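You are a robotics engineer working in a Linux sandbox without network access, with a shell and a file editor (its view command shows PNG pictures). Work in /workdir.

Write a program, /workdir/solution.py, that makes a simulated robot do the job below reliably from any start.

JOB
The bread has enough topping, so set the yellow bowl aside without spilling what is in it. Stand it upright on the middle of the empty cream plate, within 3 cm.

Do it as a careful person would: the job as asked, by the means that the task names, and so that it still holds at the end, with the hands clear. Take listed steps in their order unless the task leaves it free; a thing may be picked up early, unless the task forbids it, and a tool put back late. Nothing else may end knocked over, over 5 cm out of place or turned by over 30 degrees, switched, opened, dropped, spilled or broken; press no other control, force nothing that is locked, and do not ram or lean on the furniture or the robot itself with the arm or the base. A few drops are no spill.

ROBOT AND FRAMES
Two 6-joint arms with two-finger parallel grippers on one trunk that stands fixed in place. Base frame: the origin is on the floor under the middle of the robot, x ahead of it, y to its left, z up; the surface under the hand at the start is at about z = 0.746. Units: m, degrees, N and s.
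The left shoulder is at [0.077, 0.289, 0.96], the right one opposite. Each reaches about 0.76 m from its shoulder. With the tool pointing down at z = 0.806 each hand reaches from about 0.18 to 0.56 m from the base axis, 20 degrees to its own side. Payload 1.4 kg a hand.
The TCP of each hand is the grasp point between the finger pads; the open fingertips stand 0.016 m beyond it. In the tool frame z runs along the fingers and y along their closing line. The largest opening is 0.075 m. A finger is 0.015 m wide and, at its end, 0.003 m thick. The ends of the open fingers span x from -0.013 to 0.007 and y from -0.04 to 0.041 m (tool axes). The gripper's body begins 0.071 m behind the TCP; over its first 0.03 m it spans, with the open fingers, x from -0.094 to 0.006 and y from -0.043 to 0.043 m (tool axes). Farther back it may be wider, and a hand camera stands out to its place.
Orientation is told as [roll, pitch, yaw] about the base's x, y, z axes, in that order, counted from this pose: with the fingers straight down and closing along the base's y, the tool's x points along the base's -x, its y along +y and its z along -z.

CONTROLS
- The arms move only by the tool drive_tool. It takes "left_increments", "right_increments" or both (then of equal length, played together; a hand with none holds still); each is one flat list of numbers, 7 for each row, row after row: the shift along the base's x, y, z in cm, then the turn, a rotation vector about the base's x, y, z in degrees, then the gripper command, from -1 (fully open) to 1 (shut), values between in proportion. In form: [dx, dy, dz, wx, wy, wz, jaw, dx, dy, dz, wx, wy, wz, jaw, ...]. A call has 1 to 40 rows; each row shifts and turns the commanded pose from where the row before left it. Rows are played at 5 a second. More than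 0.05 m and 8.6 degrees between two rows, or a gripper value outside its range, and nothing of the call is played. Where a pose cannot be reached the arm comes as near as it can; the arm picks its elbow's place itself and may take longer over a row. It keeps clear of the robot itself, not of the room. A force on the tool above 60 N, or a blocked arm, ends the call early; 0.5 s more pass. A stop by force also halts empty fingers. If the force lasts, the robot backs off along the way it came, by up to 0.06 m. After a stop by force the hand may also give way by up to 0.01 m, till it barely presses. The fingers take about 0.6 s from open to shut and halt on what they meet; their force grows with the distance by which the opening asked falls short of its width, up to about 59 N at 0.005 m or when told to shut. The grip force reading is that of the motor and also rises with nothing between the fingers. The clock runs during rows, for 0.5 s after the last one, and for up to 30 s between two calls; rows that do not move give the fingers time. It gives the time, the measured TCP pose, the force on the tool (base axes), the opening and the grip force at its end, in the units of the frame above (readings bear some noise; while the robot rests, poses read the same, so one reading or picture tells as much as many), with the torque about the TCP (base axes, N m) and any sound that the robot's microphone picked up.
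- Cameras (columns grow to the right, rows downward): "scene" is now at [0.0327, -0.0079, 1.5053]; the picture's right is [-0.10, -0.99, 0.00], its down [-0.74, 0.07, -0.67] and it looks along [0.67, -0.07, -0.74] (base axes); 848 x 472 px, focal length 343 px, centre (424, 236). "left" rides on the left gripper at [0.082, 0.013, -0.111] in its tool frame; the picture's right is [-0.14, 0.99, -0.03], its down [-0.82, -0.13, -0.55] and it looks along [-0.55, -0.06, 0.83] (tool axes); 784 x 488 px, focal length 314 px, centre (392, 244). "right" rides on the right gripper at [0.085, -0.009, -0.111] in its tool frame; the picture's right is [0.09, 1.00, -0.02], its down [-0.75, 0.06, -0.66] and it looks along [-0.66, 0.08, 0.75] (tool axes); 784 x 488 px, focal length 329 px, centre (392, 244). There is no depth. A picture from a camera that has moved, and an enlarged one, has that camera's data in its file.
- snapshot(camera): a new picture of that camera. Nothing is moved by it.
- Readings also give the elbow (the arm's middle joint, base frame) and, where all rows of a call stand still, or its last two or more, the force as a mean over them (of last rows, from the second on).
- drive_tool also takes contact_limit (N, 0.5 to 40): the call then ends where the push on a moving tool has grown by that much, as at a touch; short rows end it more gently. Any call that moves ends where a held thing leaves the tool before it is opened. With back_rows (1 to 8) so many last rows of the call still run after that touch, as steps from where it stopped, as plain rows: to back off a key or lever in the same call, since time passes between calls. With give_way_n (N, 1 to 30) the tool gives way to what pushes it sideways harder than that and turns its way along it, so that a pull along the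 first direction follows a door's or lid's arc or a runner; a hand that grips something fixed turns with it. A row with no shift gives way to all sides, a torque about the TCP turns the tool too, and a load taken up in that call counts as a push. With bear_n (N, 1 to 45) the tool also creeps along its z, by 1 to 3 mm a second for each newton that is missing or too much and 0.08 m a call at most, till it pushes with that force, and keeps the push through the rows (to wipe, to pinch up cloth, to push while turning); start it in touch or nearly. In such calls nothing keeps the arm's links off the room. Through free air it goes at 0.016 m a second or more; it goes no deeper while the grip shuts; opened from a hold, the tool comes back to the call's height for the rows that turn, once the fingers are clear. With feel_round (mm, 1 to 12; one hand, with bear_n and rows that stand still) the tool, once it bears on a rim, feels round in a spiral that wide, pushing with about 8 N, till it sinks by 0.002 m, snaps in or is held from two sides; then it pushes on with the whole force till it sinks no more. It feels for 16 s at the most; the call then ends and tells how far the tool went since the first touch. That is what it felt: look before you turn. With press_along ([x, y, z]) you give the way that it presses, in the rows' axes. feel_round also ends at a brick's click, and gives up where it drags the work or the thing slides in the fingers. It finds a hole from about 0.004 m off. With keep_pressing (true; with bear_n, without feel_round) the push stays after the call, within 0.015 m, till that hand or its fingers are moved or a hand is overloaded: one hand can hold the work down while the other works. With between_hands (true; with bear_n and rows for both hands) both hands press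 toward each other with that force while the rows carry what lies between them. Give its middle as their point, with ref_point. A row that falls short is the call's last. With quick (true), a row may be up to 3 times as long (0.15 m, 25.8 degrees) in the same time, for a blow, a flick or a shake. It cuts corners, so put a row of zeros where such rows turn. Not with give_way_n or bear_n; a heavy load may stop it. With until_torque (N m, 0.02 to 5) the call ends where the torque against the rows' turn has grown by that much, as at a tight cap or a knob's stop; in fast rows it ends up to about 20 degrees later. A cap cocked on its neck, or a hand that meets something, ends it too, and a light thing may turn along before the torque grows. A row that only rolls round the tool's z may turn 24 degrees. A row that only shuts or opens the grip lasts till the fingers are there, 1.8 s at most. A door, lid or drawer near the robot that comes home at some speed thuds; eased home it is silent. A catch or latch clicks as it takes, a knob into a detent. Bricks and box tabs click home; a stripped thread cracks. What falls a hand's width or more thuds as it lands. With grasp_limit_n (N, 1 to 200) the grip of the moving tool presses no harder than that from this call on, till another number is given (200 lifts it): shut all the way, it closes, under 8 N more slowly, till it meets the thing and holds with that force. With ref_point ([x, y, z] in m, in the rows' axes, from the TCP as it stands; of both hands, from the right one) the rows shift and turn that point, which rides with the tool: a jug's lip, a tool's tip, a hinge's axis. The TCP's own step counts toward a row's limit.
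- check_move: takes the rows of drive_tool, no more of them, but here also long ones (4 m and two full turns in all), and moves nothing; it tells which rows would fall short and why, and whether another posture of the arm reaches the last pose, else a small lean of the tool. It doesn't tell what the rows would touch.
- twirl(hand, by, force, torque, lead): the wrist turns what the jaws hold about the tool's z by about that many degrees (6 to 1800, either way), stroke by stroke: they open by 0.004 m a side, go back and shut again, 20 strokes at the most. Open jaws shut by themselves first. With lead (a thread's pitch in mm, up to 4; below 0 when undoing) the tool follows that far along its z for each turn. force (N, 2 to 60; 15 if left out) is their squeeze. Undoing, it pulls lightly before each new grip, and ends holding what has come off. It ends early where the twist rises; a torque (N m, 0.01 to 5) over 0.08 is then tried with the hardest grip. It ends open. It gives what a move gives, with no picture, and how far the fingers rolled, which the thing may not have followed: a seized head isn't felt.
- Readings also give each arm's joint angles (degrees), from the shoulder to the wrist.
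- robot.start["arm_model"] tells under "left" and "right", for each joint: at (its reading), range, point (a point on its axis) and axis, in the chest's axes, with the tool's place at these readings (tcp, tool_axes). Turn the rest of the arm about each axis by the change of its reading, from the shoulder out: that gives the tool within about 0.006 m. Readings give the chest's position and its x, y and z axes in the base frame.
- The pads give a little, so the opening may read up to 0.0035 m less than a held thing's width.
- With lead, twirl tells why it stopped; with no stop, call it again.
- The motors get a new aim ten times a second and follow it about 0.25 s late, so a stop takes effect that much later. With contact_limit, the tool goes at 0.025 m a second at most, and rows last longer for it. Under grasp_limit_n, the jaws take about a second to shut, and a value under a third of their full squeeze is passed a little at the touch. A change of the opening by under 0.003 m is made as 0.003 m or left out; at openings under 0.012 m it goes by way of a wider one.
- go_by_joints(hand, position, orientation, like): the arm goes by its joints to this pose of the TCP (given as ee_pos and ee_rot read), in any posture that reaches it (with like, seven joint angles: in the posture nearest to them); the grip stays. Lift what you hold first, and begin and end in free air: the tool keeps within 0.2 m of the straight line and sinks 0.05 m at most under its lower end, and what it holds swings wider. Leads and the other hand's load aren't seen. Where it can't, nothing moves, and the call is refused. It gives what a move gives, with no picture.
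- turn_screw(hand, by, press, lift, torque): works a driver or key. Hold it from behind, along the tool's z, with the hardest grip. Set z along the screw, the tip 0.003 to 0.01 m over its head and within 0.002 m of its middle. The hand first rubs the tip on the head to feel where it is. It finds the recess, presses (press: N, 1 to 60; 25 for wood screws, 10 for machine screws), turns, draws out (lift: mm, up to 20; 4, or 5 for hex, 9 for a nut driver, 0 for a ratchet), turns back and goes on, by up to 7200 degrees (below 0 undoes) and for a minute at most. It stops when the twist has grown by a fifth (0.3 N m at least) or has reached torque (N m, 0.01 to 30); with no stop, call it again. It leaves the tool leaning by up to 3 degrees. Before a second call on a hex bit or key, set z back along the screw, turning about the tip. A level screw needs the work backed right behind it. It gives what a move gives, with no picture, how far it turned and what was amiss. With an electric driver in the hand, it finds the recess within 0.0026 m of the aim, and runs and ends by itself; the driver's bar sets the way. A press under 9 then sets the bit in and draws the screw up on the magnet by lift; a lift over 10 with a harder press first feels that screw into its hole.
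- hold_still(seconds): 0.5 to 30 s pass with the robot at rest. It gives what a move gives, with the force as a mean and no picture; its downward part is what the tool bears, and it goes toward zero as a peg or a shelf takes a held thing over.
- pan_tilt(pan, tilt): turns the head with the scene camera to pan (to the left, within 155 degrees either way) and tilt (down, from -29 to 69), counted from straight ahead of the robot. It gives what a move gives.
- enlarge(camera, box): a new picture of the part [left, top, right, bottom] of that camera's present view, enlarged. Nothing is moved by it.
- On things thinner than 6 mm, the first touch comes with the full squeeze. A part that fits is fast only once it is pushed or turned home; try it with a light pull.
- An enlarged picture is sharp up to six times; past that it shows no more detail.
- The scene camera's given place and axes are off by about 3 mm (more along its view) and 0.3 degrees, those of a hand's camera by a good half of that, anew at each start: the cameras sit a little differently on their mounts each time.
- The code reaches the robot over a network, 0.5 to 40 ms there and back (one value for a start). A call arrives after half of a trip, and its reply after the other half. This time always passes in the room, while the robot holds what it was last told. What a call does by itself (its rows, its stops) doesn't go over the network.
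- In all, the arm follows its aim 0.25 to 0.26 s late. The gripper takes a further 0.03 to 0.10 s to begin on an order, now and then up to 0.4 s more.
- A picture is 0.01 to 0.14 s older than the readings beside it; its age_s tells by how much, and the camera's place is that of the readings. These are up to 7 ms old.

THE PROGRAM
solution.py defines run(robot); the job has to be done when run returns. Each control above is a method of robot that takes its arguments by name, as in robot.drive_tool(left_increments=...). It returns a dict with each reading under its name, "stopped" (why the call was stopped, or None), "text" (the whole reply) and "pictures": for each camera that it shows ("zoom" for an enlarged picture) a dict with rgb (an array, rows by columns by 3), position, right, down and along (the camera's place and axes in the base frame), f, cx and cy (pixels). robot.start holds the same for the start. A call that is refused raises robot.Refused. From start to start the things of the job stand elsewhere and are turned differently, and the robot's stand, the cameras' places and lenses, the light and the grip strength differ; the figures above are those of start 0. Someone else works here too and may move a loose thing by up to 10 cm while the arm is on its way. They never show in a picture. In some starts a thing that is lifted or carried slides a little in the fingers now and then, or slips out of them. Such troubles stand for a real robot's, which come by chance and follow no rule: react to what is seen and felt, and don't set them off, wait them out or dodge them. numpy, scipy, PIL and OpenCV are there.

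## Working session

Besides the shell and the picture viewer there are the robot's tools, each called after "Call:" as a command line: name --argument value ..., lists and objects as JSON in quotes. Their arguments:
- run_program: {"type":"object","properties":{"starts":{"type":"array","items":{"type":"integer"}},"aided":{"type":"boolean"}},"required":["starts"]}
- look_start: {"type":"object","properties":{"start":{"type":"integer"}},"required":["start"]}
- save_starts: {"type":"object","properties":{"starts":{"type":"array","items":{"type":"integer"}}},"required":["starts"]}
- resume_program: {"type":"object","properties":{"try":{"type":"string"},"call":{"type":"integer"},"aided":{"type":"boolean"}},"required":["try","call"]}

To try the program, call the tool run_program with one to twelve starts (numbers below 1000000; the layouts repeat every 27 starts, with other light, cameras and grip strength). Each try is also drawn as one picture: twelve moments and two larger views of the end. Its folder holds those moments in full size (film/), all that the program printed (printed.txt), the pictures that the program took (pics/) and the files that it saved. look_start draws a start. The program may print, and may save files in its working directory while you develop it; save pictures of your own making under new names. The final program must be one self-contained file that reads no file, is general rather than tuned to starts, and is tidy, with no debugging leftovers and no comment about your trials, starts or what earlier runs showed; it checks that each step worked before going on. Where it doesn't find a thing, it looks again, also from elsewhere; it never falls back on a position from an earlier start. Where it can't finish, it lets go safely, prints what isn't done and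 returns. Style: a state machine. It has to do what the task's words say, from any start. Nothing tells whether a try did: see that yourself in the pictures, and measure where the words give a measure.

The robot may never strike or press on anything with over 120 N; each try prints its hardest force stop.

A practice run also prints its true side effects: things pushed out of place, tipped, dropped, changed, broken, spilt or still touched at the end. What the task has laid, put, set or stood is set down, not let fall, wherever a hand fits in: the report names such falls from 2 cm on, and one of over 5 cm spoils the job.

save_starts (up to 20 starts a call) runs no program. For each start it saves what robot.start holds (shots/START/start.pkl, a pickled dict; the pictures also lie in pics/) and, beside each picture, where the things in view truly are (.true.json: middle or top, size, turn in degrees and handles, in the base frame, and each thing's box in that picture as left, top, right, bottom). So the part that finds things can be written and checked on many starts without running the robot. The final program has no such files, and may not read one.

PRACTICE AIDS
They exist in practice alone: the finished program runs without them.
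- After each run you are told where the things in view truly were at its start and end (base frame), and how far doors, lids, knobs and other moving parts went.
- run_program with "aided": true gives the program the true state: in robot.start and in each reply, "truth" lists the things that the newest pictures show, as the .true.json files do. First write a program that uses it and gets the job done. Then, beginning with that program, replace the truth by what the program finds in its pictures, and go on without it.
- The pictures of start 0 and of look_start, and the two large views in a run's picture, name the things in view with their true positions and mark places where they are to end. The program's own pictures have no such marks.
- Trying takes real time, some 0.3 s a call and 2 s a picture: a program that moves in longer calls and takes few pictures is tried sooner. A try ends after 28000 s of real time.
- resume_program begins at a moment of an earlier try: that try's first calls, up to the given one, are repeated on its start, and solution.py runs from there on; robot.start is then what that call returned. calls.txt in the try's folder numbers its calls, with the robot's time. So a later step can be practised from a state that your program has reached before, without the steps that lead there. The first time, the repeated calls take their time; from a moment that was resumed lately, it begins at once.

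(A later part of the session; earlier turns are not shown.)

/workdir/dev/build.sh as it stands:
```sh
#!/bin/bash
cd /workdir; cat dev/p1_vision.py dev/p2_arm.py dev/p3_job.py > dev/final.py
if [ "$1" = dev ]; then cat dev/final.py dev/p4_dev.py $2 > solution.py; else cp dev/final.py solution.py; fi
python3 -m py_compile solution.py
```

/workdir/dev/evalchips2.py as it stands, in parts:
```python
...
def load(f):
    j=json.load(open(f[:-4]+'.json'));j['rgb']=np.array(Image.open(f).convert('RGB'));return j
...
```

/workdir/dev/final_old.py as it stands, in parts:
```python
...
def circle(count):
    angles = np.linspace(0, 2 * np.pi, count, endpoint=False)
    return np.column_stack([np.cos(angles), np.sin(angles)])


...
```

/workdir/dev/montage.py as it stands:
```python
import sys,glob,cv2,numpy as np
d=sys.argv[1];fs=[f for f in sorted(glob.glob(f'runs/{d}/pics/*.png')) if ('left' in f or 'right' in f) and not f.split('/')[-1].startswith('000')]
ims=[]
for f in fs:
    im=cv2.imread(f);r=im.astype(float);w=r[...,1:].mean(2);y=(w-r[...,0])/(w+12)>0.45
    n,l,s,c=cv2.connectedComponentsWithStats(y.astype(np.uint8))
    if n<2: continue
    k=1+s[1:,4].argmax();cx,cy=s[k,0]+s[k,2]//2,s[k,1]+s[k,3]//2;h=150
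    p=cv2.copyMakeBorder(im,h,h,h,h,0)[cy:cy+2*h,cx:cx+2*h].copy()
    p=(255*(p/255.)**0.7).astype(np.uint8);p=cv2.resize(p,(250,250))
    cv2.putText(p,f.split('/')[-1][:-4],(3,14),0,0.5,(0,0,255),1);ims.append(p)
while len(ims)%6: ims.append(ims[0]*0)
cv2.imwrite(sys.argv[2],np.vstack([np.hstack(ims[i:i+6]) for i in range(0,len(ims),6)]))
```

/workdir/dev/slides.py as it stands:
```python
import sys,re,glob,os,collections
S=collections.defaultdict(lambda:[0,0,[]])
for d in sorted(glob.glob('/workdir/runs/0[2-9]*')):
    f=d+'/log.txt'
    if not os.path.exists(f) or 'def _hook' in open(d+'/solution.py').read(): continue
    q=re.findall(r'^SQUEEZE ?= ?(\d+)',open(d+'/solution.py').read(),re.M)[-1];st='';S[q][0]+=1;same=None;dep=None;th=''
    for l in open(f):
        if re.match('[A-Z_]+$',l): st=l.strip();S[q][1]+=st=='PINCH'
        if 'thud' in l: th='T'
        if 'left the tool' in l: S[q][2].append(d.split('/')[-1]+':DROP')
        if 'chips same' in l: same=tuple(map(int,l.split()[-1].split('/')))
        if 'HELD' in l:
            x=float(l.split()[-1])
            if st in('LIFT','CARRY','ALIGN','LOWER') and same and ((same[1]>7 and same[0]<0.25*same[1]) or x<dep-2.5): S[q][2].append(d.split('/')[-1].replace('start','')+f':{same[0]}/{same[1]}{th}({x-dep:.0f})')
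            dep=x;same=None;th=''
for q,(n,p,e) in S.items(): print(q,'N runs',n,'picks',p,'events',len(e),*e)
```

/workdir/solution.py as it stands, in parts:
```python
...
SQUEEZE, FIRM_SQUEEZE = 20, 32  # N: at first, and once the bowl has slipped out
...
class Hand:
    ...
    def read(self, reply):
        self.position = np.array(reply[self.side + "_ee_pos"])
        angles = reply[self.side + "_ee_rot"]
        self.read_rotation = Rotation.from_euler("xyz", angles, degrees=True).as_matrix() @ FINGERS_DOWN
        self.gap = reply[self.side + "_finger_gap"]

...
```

View /tmp/m407.png

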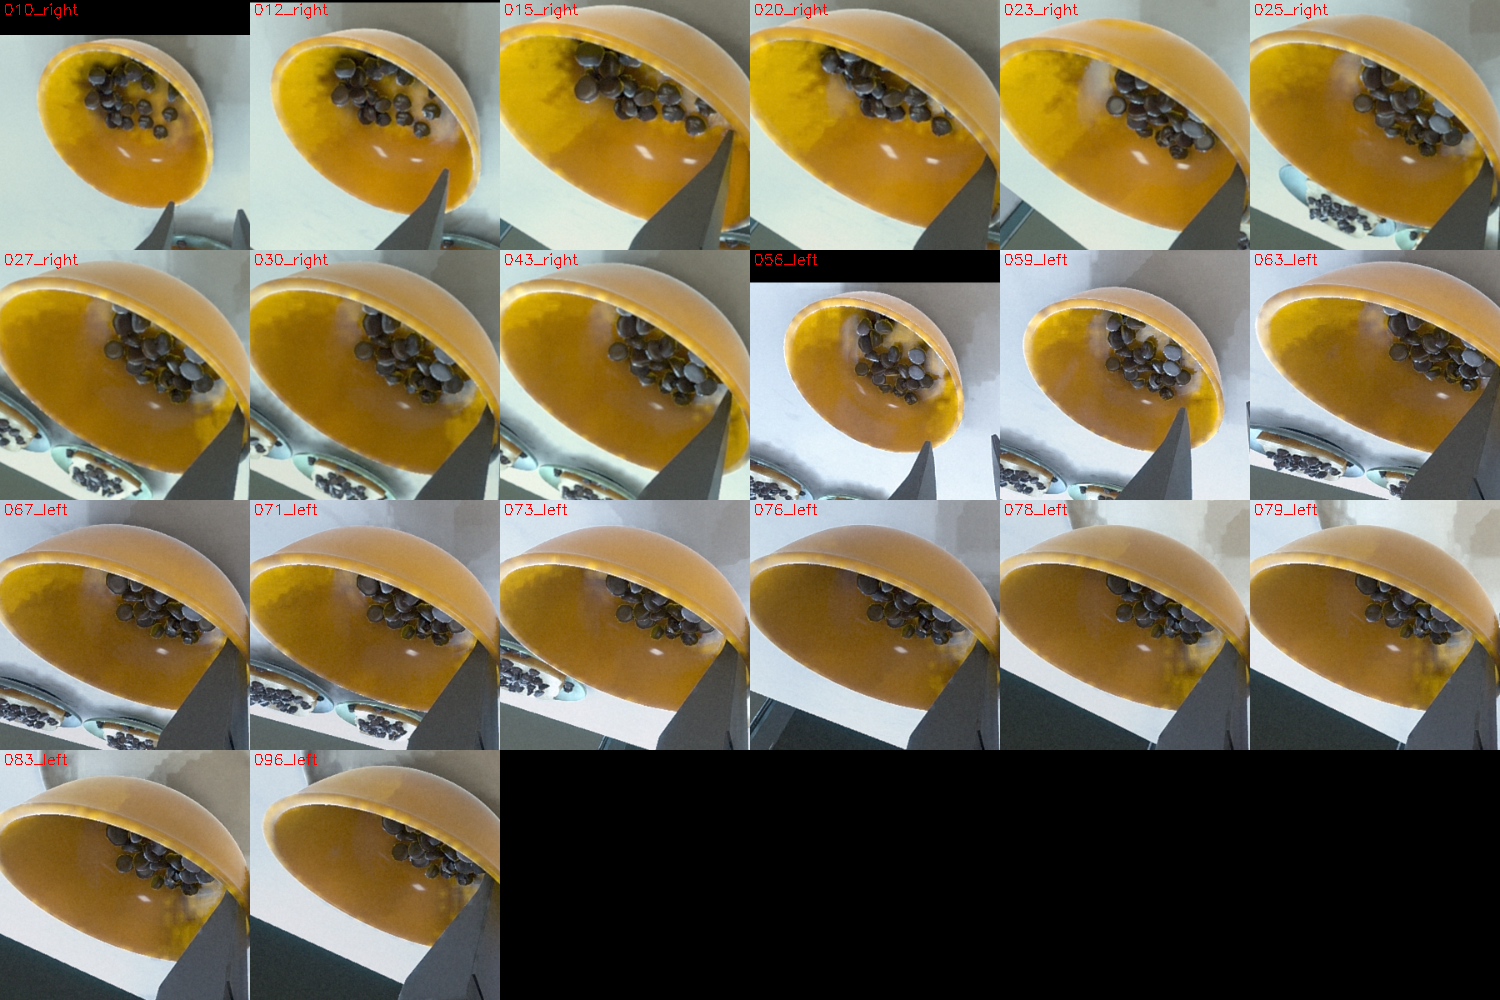

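View /tmp/m413.png

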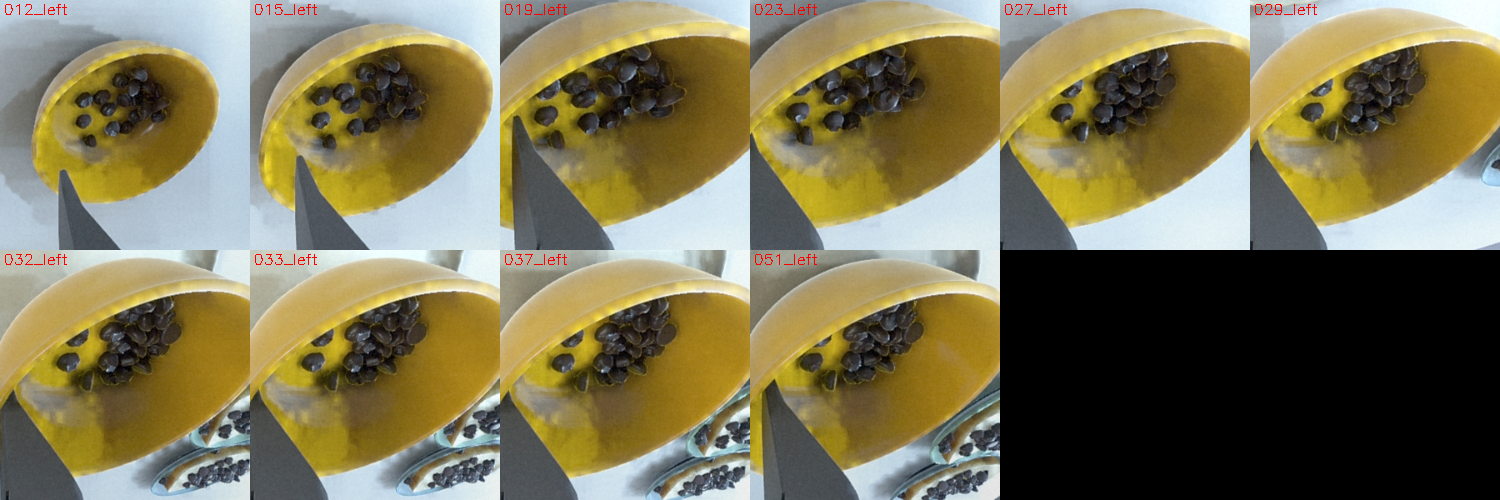

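```bash
cd /workdir && cat dev/chipplot.py; cat dev/heaperr.py; cat dev/evalplan.py; cat runs/044_start56/printed.txt; ls runs/044_start56
```

```text
import sys,pickle,re,numpy as np,cv2
from PIL import Image
rows=[]
for d in sys.argv[1:]:
    A=pickle.load(open('/workdir/runs/'+d+'/rec.pkl','rb'));R=[r for r in A if r['fn']=='chips'];B={r['n']:r for r in A if r['fn']=='find_bowl'}
    T=[]
    for r in R[:22]:
        im=np.full((150,150,3),255,np.uint8);cv2.circle(im,(75,75),72,(200,160,0),1);cv2.circle(im,(75,75),40,(220,220,220),1)
        for c in r['C']: cv2.circle(im,(int(75+1.2*c[0]),int(75-1.2*c[1])),7,(int(np.clip((c[2]+16)*20,0,255)),0,0),-1)
        if r['n'] in B and 'yellow bowl' in B[r['n']]['truth']:
            b=B[r['n']]['truth']['yellow bowl'];v=B[r['n']]['tcp']-b['centre'];a=np.arctan2(v[1],v[0])-np.radians(b['yaw']);cv2.circle(im,(int(75+68*np.cos(a)),int(75-68*np.sin(a))),5,(0,0,255),-1)
        cv2.putText(im,f"{r['n']}{r['state'][:3]} {len(r['C'])}+{len(r['out'])}",(2,10),0,0.35,(0,120,0));T.append(im)
    T+=[np.full((150,150,3),255,np.uint8)]*(-len(T)%11)
    rows+=[np.hstack(T[i:i+11]) for i in range(0,len(T),11)]
Image.fromarray(np.vstack(rows)).save('/tmp/m.png')
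import sys,re,glob,os,numpy as np,collections
R=collections.defaultdict(list)
for pat in sys.argv[1:]:
  for d in sorted(glob.glob('/workdir/runs/'+pat)):
    f=d+'/log.txt'
    if not os.path.exists(f) or 'def _hook' in open(d+'/solution.py').read(): continue
    o=[];y0=None;st=''
    for l in open(f):
        if re.match('[A-Z_]+$',l): st=l.strip()
        m=re.search(r'\|  bowl \[(\S+), (\S+), \S+\] t\d+ y(\S+)',l)
        if m:
            yaw=float(m[3]);y0=yaw if y0 is None else y0
            if st=='PINCH': o[-1]+=f'>{(np.degrees(np.arctan2(p[1]-float(m[2]),p[0]-float(m[1])))-yaw)%360:.0f}'
        m=re.search(r' p \[(\S+), (\S+),',l)
        if m: p=float(m[1]),float(m[2])
        m=re.search(r'heap \[(\S+), (\S+),',l)
        if m: o.append(f'{(np.degrees(np.arctan2(float(m[2]),float(m[1])))-yaw)%360:.0f}r{np.hypot(float(m[1]),float(m[2])):.0f}')
    R[int(d.split('start')[-1])%27,round((y0+310)%360/10)*10].append(','.join(o))
for k in sorted(R,key=lambda k:k[1]): print(k,*R[k])
import sys,pickle,time,re,glob;sys.path.insert(0,'/workdir/dev')
from final import *
class R: start=pickle.load(open('/workdir/shots/0/start.pkl','rb'))
class Cl:
    def at(s,p): return 0.2
L={}
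for d in glob.glob('/workdir/runs/02[5-9]*'):
    t=open(d+'/log.txt').read()
    m=re.search(r'bowl \[(\S+), (\S+), (\S+)\] t\S+ y(\S+)',t);p=re.search(r'plate_rims \[(\S+), (\S+), ',t)
    L[int(d.split('start')[1])%27]=[float(x) for x in (m[1],m[2],m[4],p[1],p[2])]
def plan(b,hd,p):
    j=Job(R);j.table=0.746;j.clearance=Cl();j.plate=Dish(np.array([*p,0.765]),UP);out='';worst=180
    for k in range(4):
        j.bowl=standing_on(np.array([*b,0.746]));j.heap=turn(hd*UP)@[0.02,0,0]
        t=time.time();s=j.plan()
        if s!=j.approach: return out+' FAIL',0,9
        g=j.grip;pd=j.hand.linkage.bearing(j.bowl.rim)+180+g.side*g.around
        a=abs((pd-hd+180)%360-180);worst=min(worst,a)
        out+=f' {j.hand.side[0]}({g.side},{g.around},{g.swing}) a{a:.0f} put{j.move.put.around} lean{lean_needed(j.hand,g,j.bowl)}/{lean_needed(j.hand,j.move.put,standing_on(j.place))} {time.time()-t:.1f}s'
        if j.to_plate: return out,worst,k+1
        hd+=j.hand.linkage.bearing(j.place)+180+g.side*j.move.put.around-pd;b=j.place[:2]
    return out+' LOOP',0,9
for n in sorted(L):
    x,y,yaw,px,py=L[n]
    for d in eval(sys.argv[1]):
        print(n,d,*plan((x/1e3,y/1e3),yaw-45+d,(px/1e3,py/1e3))[:1])
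The bowl stands 41.9 cm from the plate's middle.
The bowl stands 31.3 cm from the plate's middle.
The bowl stands 1.0 cm from the plate's middle.
Done: the bowl stands upright on the middle of the plate, and no spill is seen.
calls.txt
film
film.png
log.txt
pics
printed.txt
rec.pkl
solution.py
```

```bash
cd /workdir && cat > dev/events.py <<'E'
import sys,pickle,re,glob,os,numpy as np,cv2
from PIL import Image
EV=[];PK=[]
def rot(a): a=np.radians(a);return np.array([[np.cos(a),-np.sin(a)],[np.sin(a),np.cos(a)]])
for pat in sys.argv[1:]:
 for d in sorted(glob.glob('/workdir/runs/'+pat)):
    if not os.path.exists(d+'/rec.pkl'): continue
    src=open(d+'/solution.py').read()
    if 'def _hook' in src: continue
    q=re.findall(r'^SQUEEZE[, A-Z_]*= ?(\d+)',src,re.M)[-1]
    if q=='11': continue
    try: A=pickle.load(open(d+'/rec.pkl','rb'))
    except Exception: continue
    R=[r for r in A if r['fn']=='chips'];B={r['n']:r for r in A if r['fn']=='find_bowl'}
    mem=np.zeros((0,4));ang=None
    for r in R:
        C=r['C']
        if r['n'] in B and 'yellow bowl' in B[r['n']]['truth']:
            b=B[r['n']]['truth']['yellow bowl'];v=B[r['n']]['tcp']-b['centre'];ang=np.degrees(np.arctan2(v[1],v[0]))-b['yaw']
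        if len(C)<4: continue
        if len(mem):
            D=C[:,None]-mem[None];same=((np.linalg.norm(D[...,:3],axis=2)<3.5)&(np.abs((D[...,3]+180)%360-180)<12)).any(1)
            if r['state']=='pinch': PK.append((abs((ang+47+180)%360-180),same.mean()))
            if same.mean()<0.35 and r['state'] not in('approach',):
                EV.append((abs((ang+47+180)%360-180),d.split('/')[-1].replace('start','')+' '+q+'N '+r['state'][:3],mem[:,:2]@rot(ang-180),C[:,:2]@rot(ang-180)))
                mem=C
            else: mem=np.vstack([C[~same],mem])
        else: mem=C
EV.sort(key=lambda e:e[0]);T=[]
for a,n,M,C in EV:
    im=np.full((170,160,3),255,np.uint8);cv2.circle(im,(80,95),72,(200,160,0),1);cv2.circle(im,(12,95),5,(0,0,255),-1)
    for c in M: cv2.circle(im,(int(80+1.2*c[0]),int(95-1.2*c[1])),7,(200,200,200),-1)
    for c in C: cv2.circle(im,(int(80+1.2*c[0]),int(95-1.2*c[1])),6,(200,0,0),2)
    cv2.putText(im,n,(2,10),0,0.38,(0,100,0));cv2.putText(im,f'{a:.0f}',(2,25),0,0.4,(0,0,0));T.append(im)
T+=[T[0]*0+255]*(-len(T)%9)
Image.fromarray(np.vstack([np.hstack(T[i:i+9]) for i in range(0,len(T),9)])).save('/tmp/m.png')
PK=np.array(PK)
for lo in range(0,180,30):
    k=(PK[:,0]>=lo)&(PK[:,0]<lo+30);print(lo,'picks',k.sum(),'pinch same',PK[k,1].mean().round(2) if k.any() else '', 'events',sum(lo<=e[0]<lo+30 for e in EV))
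E
python3 dev/events.py '02[4-9]*' '03*' '04[0-4]*'
```

```text
0 picks 0 pinch same  events 0
30 picks 1 pinch same 1.0 events 0
60 picks 2 pinch same 0.4 events 2
90 picks 1 pinch same 0.79 events 0
120 picks 26 pinch same 0.56 events 8
150 picks 114 pinch same 0.52 events 53
```

View /tmp/m.png

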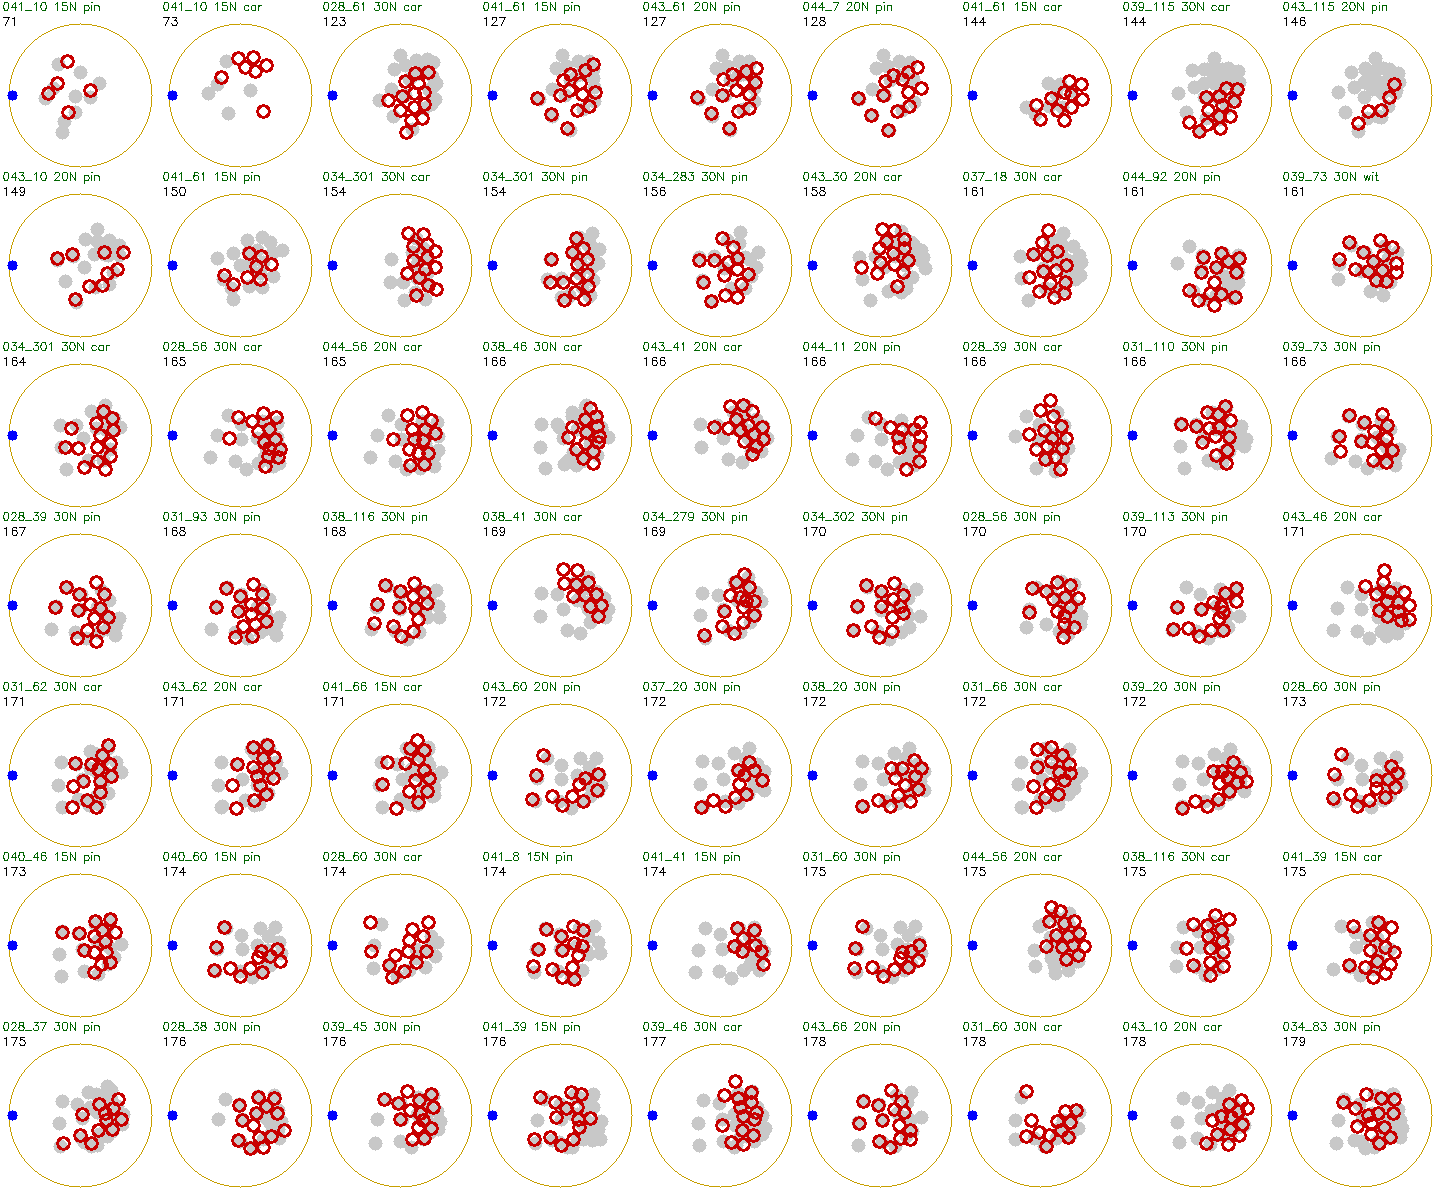

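```bash
cd /workdir && dev/build.sh dev
```

```text
(no output)
```

Call:
run_program --starts '[407,413]' --aided true

```text
start 407: the program ran to its end; ended at 154 s after 131 calls; force stops 0; side effects: chip bowl was pushed out of place; chip bowl was pushed out of place; picture: runs/048_start407/film.png
truly, at the start (base frame, m): yellow bowl middle [0.523, -0.219, 0.766], turned -74.0 degrees; plate middle [0.571, 0.198, 0.751], turned 83.0 degrees; chocolate chip middle [0.502, -0.246, 0.764], turned -10.0 degrees; chocolate chip middle [0.506, -0.237, 0.76], turned 82.0 degrees; chocolate chip middle [0.524, -0.252, 0.751], turned -6.0 degrees; chocolate chip middle [0.52, -0.243, 0.753], turned 171.0 degrees; chocolate chip middle [0.516, -0.232, 0.751], turned -16.0 degrees; chocolate chip middle [0.529, -0.24, 0.751], turned -113.0 degrees; chocolate chip middle [0.531, -0.223, 0.75], turned -78.0 degrees; chocolate chip middle [0.512, -0.19, 0.752], turned -18.0 degrees
truly, at the end (base frame, m): yellow bowl middle [0.577, 0.196, 0.777], turned 24.0 degrees; plate middle [0.573, 0.197, 0.751], turned 83.0 degrees
The bowl stands 41.8 cm from the plate's middle.
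The bowl stands 32.1 cm from the plate's middle.
The bowl has slid in the fingers; it is set down for a new hold.
The bowl stands 21.4 cm from the plate's middle.
The bowl stands 0.8 cm from the plate's middle.
Done: the bowl stands upright on the middle of the plate, and no spill is seen.

start 413: the program ran to its end; ended at 61 s after 51 calls; force stops 0; side effects: none; picture: runs/048_start413/film.png
truly, at the start (base frame, m): yellow bowl middle [0.557, -0.059, 0.777], turned 45.0 degrees; plate middle [0.561, 0.158, 0.761], turned 154.0 degrees; chocolate chip middle [0.537, -0.083, 0.762], turned 101.0 degrees; chocolate chip middle [0.544, -0.046, 0.761], turned -14.0 degrees; chocolate chip middle [0.557, -0.081, 0.761], turned 110.0 degrees; chocolate chip middle [0.558, -0.063, 0.761], turned -44.0 degrees; chocolate chip middle [0.556, -0.05, 0.761], turned 41.0 degrees; chocolate chip middle [0.568, -0.086, 0.762], turned 85.0 degrees; chocolate chip middle [0.571, -0.059, 0.761], turned 103.0 degrees; chocolate chip middle [0.577, -0.079, 0.761], turned -51.0 degrees; chocolate chip middle [0.581, -0.065, 0.771], turned -159.0 degrees; chocolate chip middle [0.583, -0.074, 0.765], turned 117.0 degrees; chocolate chip middle [0.572, -0.044, 0.761], turned 6.0 degrees; chocolate chip middle [0.579, -0.062, 0.761], turned 5.0 degrees; chocolate chip middle [0.58, -0.05, 0.764], turned -69.0 degrees; chocolate chip middle [0.591, -0.064, 0.774], turned 109.0 degrees
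truly, at the end (base frame, m): yellow bowl middle [0.561, 0.154, 0.787], turned 51.0 degrees; plate middle [0.564, 0.157, 0.761], turned 154.0 degrees; pink bowl middle [0.562, 0.672, 0.777], turned -65.0 degrees
The bowl stands 21.7 cm from the plate's middle.
The bowl stands 0.2 cm from the plate's middle.
Done: the bowl stands upright on the middle of the plate, and no spill is seen.
```

```bash
cd /workdir && for s in 407 413; do echo == $s; n=$(grep -n -m1 PINCH runs/048_start$s/log.txt | cut -d: -f1); sed -n "$((n-6)),$((n+22))p" runs/048_start$s/log.txt | cut -c1-170; done
```

```text
== 407
      chips same 12/14
      find_bowl [525, -223, 792] t0.3 s0.81/0.90
  #15 25.4 r n2 p [542, -173, 769] lag [1, 2, 2] F [2, 1, 1] gap 0.0301 0.0 q [49, 58, 108, 36] 
  #16 26.4 r n2 p [542, -174, 771] lag [0, 1, 0] F [-4, -2, 0] gap 0.0301 0.1 q [49, 59, 108, 36] 
  #17 27.3 r n2 p [545, -173, 776] lag [1, 1, 2] F [-5, -1, -1] gap 0.0301 0.0 q [47, 60, 108, 36] 
   SKEW [-0.3 -1.4  0.4] table 0.7421
PINCH
  #18 28.4 r n1 p [544, -173, 774] lag [0, 1, 1] F [-3, 0, -1] gap 0.021 0.0 q [48, 60, 108, 36] 
  #19 29.3 r n1 p [543, -173, 774] lag [0, 1, 1] F [-5, -2, 0] gap 0.0134 0.1 q [48, 60, 108, 36] 
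  #20 31.1 r n4 p [544, -174, 779] lag [1, 0, 5] F [1, 0, 2] gap 0.0053 18.5 q [47, 61, 108, 36] 
  #21 snapshot right |  bowl [527, -223, 768] t4 y-71.0 | plate [571, 198, 751] t0 y83.0
      chips same 10/14
      find_bowl [529, -228, 795] t4.1 s0.74/0.79
   HELD [-6, -57, -4] [-0.31 -0.25 -0.92] depth 19.4
CARRY
  #22 33.1 r n7 p [544, -171, 813] lag [0, 1, 0] F [-5, -3, -1] gap 0.0053 18.7 q [36, 71, 111, 38] 
  #23 snapshot right |  bowl [528, -222, 805] t1 y-71.0 | plate [571, 198, 751] t0 y83.0
      chips same 14/14
      find_bowl [528, -223, 832] t1.2 s0.74/0.79
   HELD [-6, -57, -4] [-0.31 -0.25 -0.92] depth 19.6
CARRY
  #24 36.0 r n11 p [458, -109, 807] lag [-1, -3, -6] F [3, 3, -2] gap 0.0053 18.7 q [86, 37, 108, 9] 
  #25 snapshot right |  bowl [476, -160, 800] t1 y-32.0 | plate [571, 198, 751] t0 y83.0
      chips same 14/14
      find_bowl [478, -158, 827] t1.0 s0.78/0.79
   HELD [-5, -56, -4] [-0.31 -0.26 -0.91] depth 19.7
CARRY
  #26 38.0 r n7 p [399, -48, 807] lag [-2, -2, -6] F [-4, -4, -1] gap 0.0053 18.9 q [92, 35, 108, 9] 
  #27 snapshot right |  bowl [427, -94, 800] t1 y-21.0 | plate [571, 198, 751] t0 y83.0
== 413
  #13 28.4 l n7 p [503, -42, 793] lag [1, 5, 5] F [-5, 5, 0] gap 0.0303 0.1 q [56, 45, 77, -73] 
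  #14 29.3 l n2 p [502, -47, 790] lag [0, 4, 4] F [-6, 6, 1] gap 0.0303 0.1 q [55, 45, 77, -73] 
  #15 snapshot left |  bowl [557, -59, 777] t0 y45.0 | plate [561, 158, 761] t0 y154.0
      chips same 12/14
      find_bowl [552, -69, 806] t0.5 s0.83/0.89
   SKEW [ 2.4  2.5 -0.1] table 0.756
PINCH
  #16 30.3 l n1 p [504, -50, 790] lag [2, 1, 5] F [-9, 6, 1] gap 0.0207 0.1 q [54, 46, 77, -73] 
  #17 31.4 l n1 p [505, -49, 789] lag [3, 2, 4] F [-6, 5, 2] gap 0.0118 0.0 q [54, 45, 77, -73] 
  #18 32.9 l n4 p [505, -50, 790] lag [3, 1, 5] F [-3, 2, 0] gap 0.0063 39.9 q [54, 45, 77, -73] 
  #19 snapshot left |  bowl [559, -61, 777] t0 y44.0 | plate [561, 158, 761] t0 y154.0
      chips same 14/14
      find_bowl [555, -71, 806] t0.2 s0.72/0.79
   HELD [-3, 56, -5] [-0.26  0.21 -0.94] depth 16.8
CARRY
  #20 35.0 l n7 p [501, -45, 815] lag [-4, 5, -16] F [3, -1, -2] gap 0.0059 22.3 q [51, 51, 77, -73] 
  #21 35.9 l n2 p [501, -45, 821] lag [-4, 4, -17] F [0, 0, -2] gap 0.0059 23.0 q [50, 53, 77, -73] 
  #22 snapshot left |  bowl [552, -60, 802] t6 y40.0 | plate [561, 158, 761] t0 y154.0
      chips same 13/14
      find_bowl [550, -70, 834] t6.3 s0.77/0.78
   HELD [-5, 56, -2] [-0.28  0.27 -0.92] depth 18.2
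CARRY
  #23 38.1 l n8 p [494, 63, 828] lag [-6, 2, -11] F [5, -3, -2] gap 0.0059 22.9 q [89, 31, 77, -73] 
  #24 snapshot left |  bowl [546, 50, 814] t2 y48.0 | plate [561, 158, 761] t0 y154.0
      chips same 14/14
      find_bowl [545, 47, 845] t1.8 s0.76/0.78
   HELD [-5, 56, -1] [-0.28  0.27 -0.92] depth 18.1
CARRY
  #25 40.4 l n8 p [496, 164, 829] lag [-7, 0, -10] F [0, -1, -2] gap 0.0052 19.4 q [101, 26, 77, -73] 
```

```bash
cd /workdir && for s in 407 413; do echo == $s; grep -E "^[A-Z]|same|HELD|thud|snapshot (left|right)" runs/048_start$s/log.txt | cut -c1-75 | awk '/PINCH/{p=1} /SURVEY/{p=0} p' | sed 's/snapshot//; s/| plate.*//' | tr -s ' ' | paste -sd' ' | sed 's/ \(CARRY\|PINCH\|LOWER\|ALIGN\|TOUCH_DOWN\|WITHDRAW\)/\n\1/g'; done; python3 dev/montage.py 048_start407 /tmp/m407.png
```

```text
== 407
PINCH  #21 right | bowl [527, -223, 768] t4 y-71.0   chips same 10/14  HELD [-6, -57, -4] [-0.31 -0.25 -0.92] depth 19.4
CARRY  #23 right | bowl [528, -222, 805] t1 y-71.0   chips same 14/14  HELD [-6, -57, -4] [-0.31 -0.25 -0.92] depth 19.6
CARRY  #25 right | bowl [476, -160, 800] t1 y-32.0   chips same 14/14  HELD [-5, -56, -4] [-0.31 -0.26 -0.91] depth 19.7
CARRY  #27 right | bowl [427, -94, 800] t1 y-21.0   chips same 14/14  HELD [-5, -57, -4] [-0.31 -0.26 -0.91] depth 19.6
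LOWER  #29 right | bowl [431, -89, 782] t0 y-21.0   chips same 14/14  HELD [-6, -57, -3] [-0.31 -0.26 -0.92] depth 19.2
TOUCH_DOWN  HELD [-6, -57, -3] [-0.31 -0.26 -0.92] depth 19.2 RELEASE
WITHDRAW  #41 right | bowl [428, -91, 766] t0 y-22.0   chips same 12/14
PINCH  #61 left | bowl [433, -94, 767] t2 y-18.0   chips same 11/14  HELD [-5, -56, -4] [-0.28 -0.23 -0.93] depth 18.0
CARRY  #63 left | bowl [430, -89, 785] t2 y-19.0   chips same 0/14  HELD [-1, -56, 3] [-0.31 -0.18 -0.93] depth 8.3
CARRY  #65 left | bowl [473, 4, 797] t1 y-6.0   chips same 14/14  HELD [-1, -56, 3] [-0.31 -0.18 -0.93] depth 7.1
CARRY  HELD [-1, -56, 3] [-0.31 -0.18 -0.93] depth 7.1
LOWER  #67 left | bowl [473, 6, 782] t0 y-6.0   chips same 14/14  HELD [-1, -56, 4] [-0.31 -0.17 -0.94] depth 6.3
TOUCH_DOWN  HELD [-1, -56, 4] [-0.31 -0.17 -0.94] depth 6.3 RELEASE
WITHDRAW  #79 left | bowl [477, 3, 766] t0 y-6.0   chips same 14/14
PINCH  #100 left | bowl [483, 4, 767] t1 y0.0   chips same 6/14  HELD [-5, -55, -4] [-0.28 -0.21 -0.94] depth 16.6
CARRY  #102 left | bowl [480, 10, 796] t2 y0.0   chips same 14/14  HELD [-5, -54, -5] [-0.28 -0.21 -0.93] depth 17.5
CARRY  #104 left | bowl [521, 102, 805] t1 y12.0   chips same 0/14  HELD [-5, -54, -4] [-0.28 -0.2 -0.94] depth 16.1
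CARRY  #106 left | bowl [570, 196, 817] t0 y24.0   chips same 14/14  HELD [-5, -55, -3] [-0.28 -0.2 -0.94] depth 15.7
ALIGN  #107 left | bowl [570, 196, 817] t0 y24.0   chips same 14/14  HELD [-5, -55, -3] [-0.28 -0.2 -0.94] depth 15.7
LOWER  #111 left | bowl [570, 196, 793] t0 y24.0   chips same 14/14  HELD [-5, -56, -2] [-0.28 -0.2 -0.94] depth 14.9
TOUCH_DOWN  HELD [-5, -56, -2] [-0.28 -0.2 -0.94] depth 14.9 RELEASE
WITHDRAW  #123 left | bowl [577, 196, 777] t0 y24.0   chips same 14/14
== 413
PINCH  #19 left | bowl [559, -61, 777] t0 y44.0   chips same 14/14  HELD [-3, 56, -5] [-0.26 0.21 -0.94] depth 16.8
CARRY  #22 left | bowl [552, -60, 802] t6 y40.0   chips same 13/14  HELD [-5, 56, -2] [-0.28 0.27 -0.92] depth 18.2
CARRY  #24 left | bowl [546, 50, 814] t2 y48.0   chips same 14/14  HELD [-5, 56, -1] [-0.28 0.27 -0.92] depth 18.1
CARRY  #26 left | bowl [552, 158, 813] t3 y59.0   chips same 12/14  HELD [-6, 57, 2] [-0.33 0.26 -0.91] depth 14.4
ALIGN  #27 left | bowl [552, 158, 813] t3 y59.0   chips same 14/14  HELD [-6, 57, 2] [-0.33 0.26 -0.91] depth 14.5
LOWER  #31 left | bowl [553, 159, 802] t0 y59.0   chips same 14/14  HELD [-6, 57, 3] [-0.33 0.25 -0.91] depth 14.0
TOUCH_DOWN  HELD [-6, 57, 3] [-0.33 0.25 -0.91] depth 14.0 RELEASE
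WITHDRAW  #43 left | bowl [561, 154, 787] t0 y51.0   chips same 11/14
```

View /tmp/m407.png

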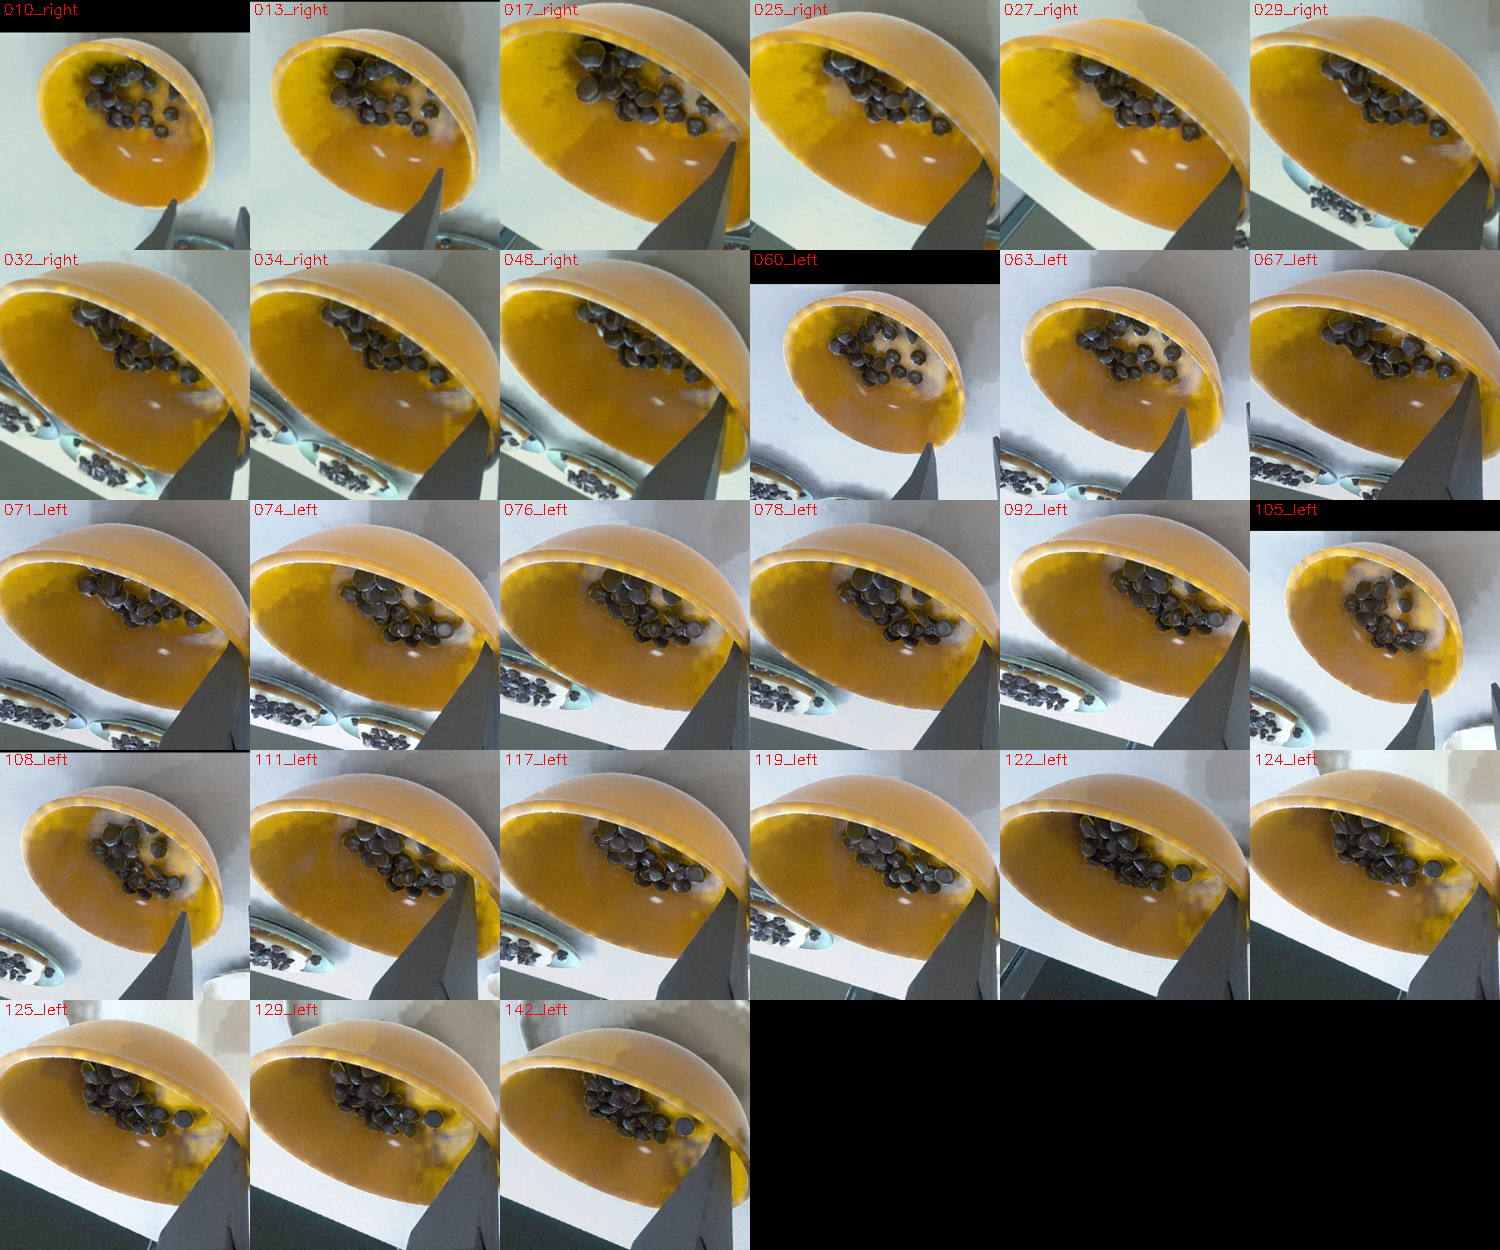

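```bash
cd /workdir && for r in $(ls runs | cut -c1-3 | sort -u); do d=$(ls -d runs/${r}_* | head -1); echo $r n=$(ls -d runs/${r}_* | wc -l) $(grep -hE "^(PINCH_DEPTH|WALL_RADIUS|SQUEEZE|CARRY_HEIGHT|WALL_SLOPE|LEAST_DEPTH)" $d/solution.py | sed 's/#.*//' | tr -d ' ' | paste -sd' ') $(grep -c "def _hook" $d/solution.py); done; python3 dev/slides.py 2>&1 | tail -3
```

```text
002 n=1 0
003 n=12 0
004 n=1 0
005 n=1 WALL_SLOPE=12.0 WALL_RADIUS=0.056 PINCH_DEPTH=0.007 CARRY_HEIGHT=0.036 0
006 n=3 WALL_SLOPE=12.0 WALL_RADIUS=0.056 PINCH_DEPTH=0.007 CARRY_HEIGHT=0.036 0
007 n=2 WALL_RADIUS,WALL_SLOPE=0.056,11.0 PINCH_DEPTH=0.007 CARRY_HEIGHT=0.036 0
008 n=1 0
009 n=1 0
010 n=1 0
011 n=1 0
012 n=1 0
013 n=2 WALL_RADIUS,WALL_SLOPE=0.056,11.0 PINCH_DEPTH=0.007 CARRY_HEIGHT=0.036 1
014 n=3 WALL_RADIUS,WALL_SLOPE=0.056,11.0 SQUEEZE=20 PINCH_DEPTH=0.007 CARRY_HEIGHT=0.036 1
015 n=2 WALL_RADIUS,WALL_SLOPE=0.056,11.0 SQUEEZE=20 PINCH_DEPTH=0.007 CARRY_HEIGHT=0.036 1
016 n=1 WALL_RADIUS,WALL_SLOPE=0.056,11.0 SQUEEZE=20 PINCH_DEPTH=0.007 CARRY_HEIGHT=0.036 SQUEEZE=5 0
017 n=1 WALL_RADIUS,WALL_SLOPE=0.056,11.0 SQUEEZE=20 PINCH_DEPTH=0.007 CARRY_HEIGHT=0.036 SQUEEZE=20 0
018 n=1 WALL_RADIUS,WALL_SLOPE=0.056,11.0 SQUEEZE=20 PINCH_DEPTH=0.007 CARRY_HEIGHT=0.036 SQUEEZE=20 0
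019 n=1 WALL_RADIUS,WALL_SLOPE=0.056,11.0 SQUEEZE=20 PINCH_DEPTH=0.007 CARRY_HEIGHT=0.036 SQUEEZE=200 0
020 n=1 WALL_RADIUS,WALL_SLOPE=0.056,11.0 SQUEEZE=20 PINCH_DEPTH=0.007 CARRY_HEIGHT=0.036 SQUEEZE=12 0
021 n=4 WALL_RADIUS,WALL_SLOPE=0.056,11.0 SQUEEZE=20 PINCH_DEPTH=0.007 CARRY_HEIGHT=0.036 0
022 n=4 WALL_RADIUS,WALL_SLOPE=0.056,9.0 SQUEEZE=20 PINCH_DEPTH=0.007 CARRY_HEIGHT=0.036 0
023 n=4 WALL_RADIUS,WALL_SLOPE=0.056,9.0 SQUEEZE=20 PINCH_DEPTH=0.007 CARRY_HEIGHT=0.036 0
024 n=4 WALL_RADIUS,WALL_SLOPE=0.055,11.5 SQUEEZE=30 PINCH_DEPTH=0.015 CARRY_HEIGHT=0.036 0
025 n=6 WALL_RADIUS,WALL_SLOPE=0.055,11.5 SQUEEZE=30 PINCH_DEPTH=0.015 CARRY_HEIGHT=0.036 0
026 n=12 WALL_RADIUS,WALL_SLOPE=0.055,11.5 SQUEEZE=30 PINCH_DEPTH=0.015 CARRY_HEIGHT=0.036 0
027 n=2 WALL_RADIUS,WALL_SLOPE=0.054,11.5 SQUEEZE=30 PINCH_DEPTH=0.015 CARRY_HEIGHT=0.036 1
028 n=12 WALL_RADIUS,WALL_SLOPE=0.054,11.5 SQUEEZE=30 PINCH_DEPTH=0.015 LEAST_DEPTH=0.007 CARRY_HEIGHT=0.036 0
029 n=10 WALL_RADIUS,WALL_SLOPE=0.054,11.5 SQUEEZE=30 PINCH_DEPTH=0.015 LEAST_DEPTH=0.007 CARRY_HEIGHT=0.035 1
030 n=7 WALL_RADIUS,WALL_SLOPE=0.054,11.5 SQUEEZE=30 PINCH_DEPTH=0.015 LEAST_DEPTH=0.007 CARRY_HEIGHT=0.035 1
031 n=10 WALL_RADIUS,WALL_SLOPE=0.054,11.5 SQUEEZE=30 PINCH_DEPTH=0.018 LEAST_DEPTH=0.008 CARRY_HEIGHT=0.035 0
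033 n=10 WALL_RADIUS,WALL_SLOPE=0.054,11.5 SQUEEZE=30 PINCH_DEPTH=0.018 LEAST_DEPTH=0.008 CARRY_HEIGHT=0.035 0
034 n=10 WALL_RADIUS,WALL_SLOPE=0.054,11.5 SQUEEZE=30 PINCH_DEPTH=0.018 LEAST_DEPTH=0.008 CARRY_HEIGHT=0.035 0
035 n=2 WALL_RADIUS,WALL_SLOPE=0.054,11.5 SQUEEZE=30 PINCH_DEPTH=0.018 LEAST_DEPTH=0.008 CARRY_HEIGHT=0.035 0
036 n=7 WALL_RADIUS,WALL_SLOPE=0.054,11.5 SQUEEZE=30 PINCH_DEPTH=0.018 LEAST_DEPTH=0.008 CARRY_HEIGHT=0.035 0
037 n=2 WALL_RADIUS,WALL_SLOPE=0.054,11.5 SQUEEZE=30 PINCH_DEPTH=0.018 LEAST_DEPTH=0.008 CARRY_HEIGHT=0.035 0
038 n=10 WALL_RADIUS,WALL_SLOPE=0.054,11.5 SQUEEZE=30 PINCH_DEPTH=0.018 LEAST_DEPTH=0.008 CARRY_HEIGHT=0.045 0
039 n=8 WALL_RADIUS,WALL_SLOPE=0.054,11.5 SQUEEZE=30 PINCH_DEPTH=0.018 LEAST_DEPTH=0.008 CARRY_HEIGHT=0.035 0
040 n=3 WALL_RADIUS,WALL_SLOPE=0.054,11.5 SQUEEZE=30 PINCH_DEPTH=0.018 LEAST_DEPTH=0.008 CARRY_HEIGHT=0.035 SQUEEZE=15 0
041 n=12 WALL_RADIUS,WALL_SLOPE=0.054,11.5 SQUEEZE=30 PINCH_DEPTH=0.018 LEAST_DEPTH=0.008 CARRY_HEIGHT=0.035 SQUEEZE=15 0
042 n=12 WALL_RADIUS,WALL_SLOPE=0.054,11.5 SQUEEZE=30 PINCH_DEPTH=0.018 LEAST_DEPTH=0.008 CARRY_HEIGHT=0.035 SQUEEZE=11 0
043 n=12 WALL_RADIUS,WALL_SLOPE=0.054,11.5 SQUEEZE=30 PINCH_DEPTH=0.018 LEAST_DEPTH=0.008 CARRY_HEIGHT=0.035 SQUEEZE=20 0
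044 n=12 WALL_RADIUS,WALL_SLOPE=0.054,11.5 SQUEEZE=30 PINCH_DEPTH=0.018 LEAST_DEPTH=0.008 CARRY_HEIGHT=0.035 SQUEEZE=20 0
045 n=1 WALL_RADIUS,WALL_SLOPE=0.054,11.5 SQUEEZE,FIRM_SQUEEZE=20,32 PINCH_DEPTH=0.018 LEAST_DEPTH=0.008 CARRY_HEIGHT=0.035 1
046 n=1 WALL_RADIUS,WALL_SLOPE=0.054,11.5 SQUEEZE,FIRM_SQUEEZE=20,32 PINCH_DEPTH=0.018 LEAST_DEPTH=0.008 CARRY_HEIGHT=0.035 1
047 n=12 WALL_RADIUS,WALL_SLOPE=0.054,11.5 SQUEEZE,FIRM_SQUEEZE=20,32 PINCH_DEPTH=0.018 LEAST_DEPTH=0.008 CARRY_HEIGHT=0.035 0
048 n=2 WALL_RADIUS,WALL_SLOPE=0.054,11.5 SQUEEZE,FIRM_SQUEEZE=20,32 PINCH_DEPTH=0.018 LEAST_DEPTH=0.008 CARRY_HEIGHT=0.035 0
    q=re.findall(r'^SQUEEZE ?= ?(\d+)',open(d+'/solution.py').read(),re.M)[-1];st='';S[q][0]+=1;same=None;dep=None;th=''
      ~~~~~~~~~~~~~~~~~~~~~~~~~~~~~~~~~~~~~~~~~~~~~~~~~~~~~~~~~~~~~~~~~~~~^^^^
IndexError: list index out of range
```

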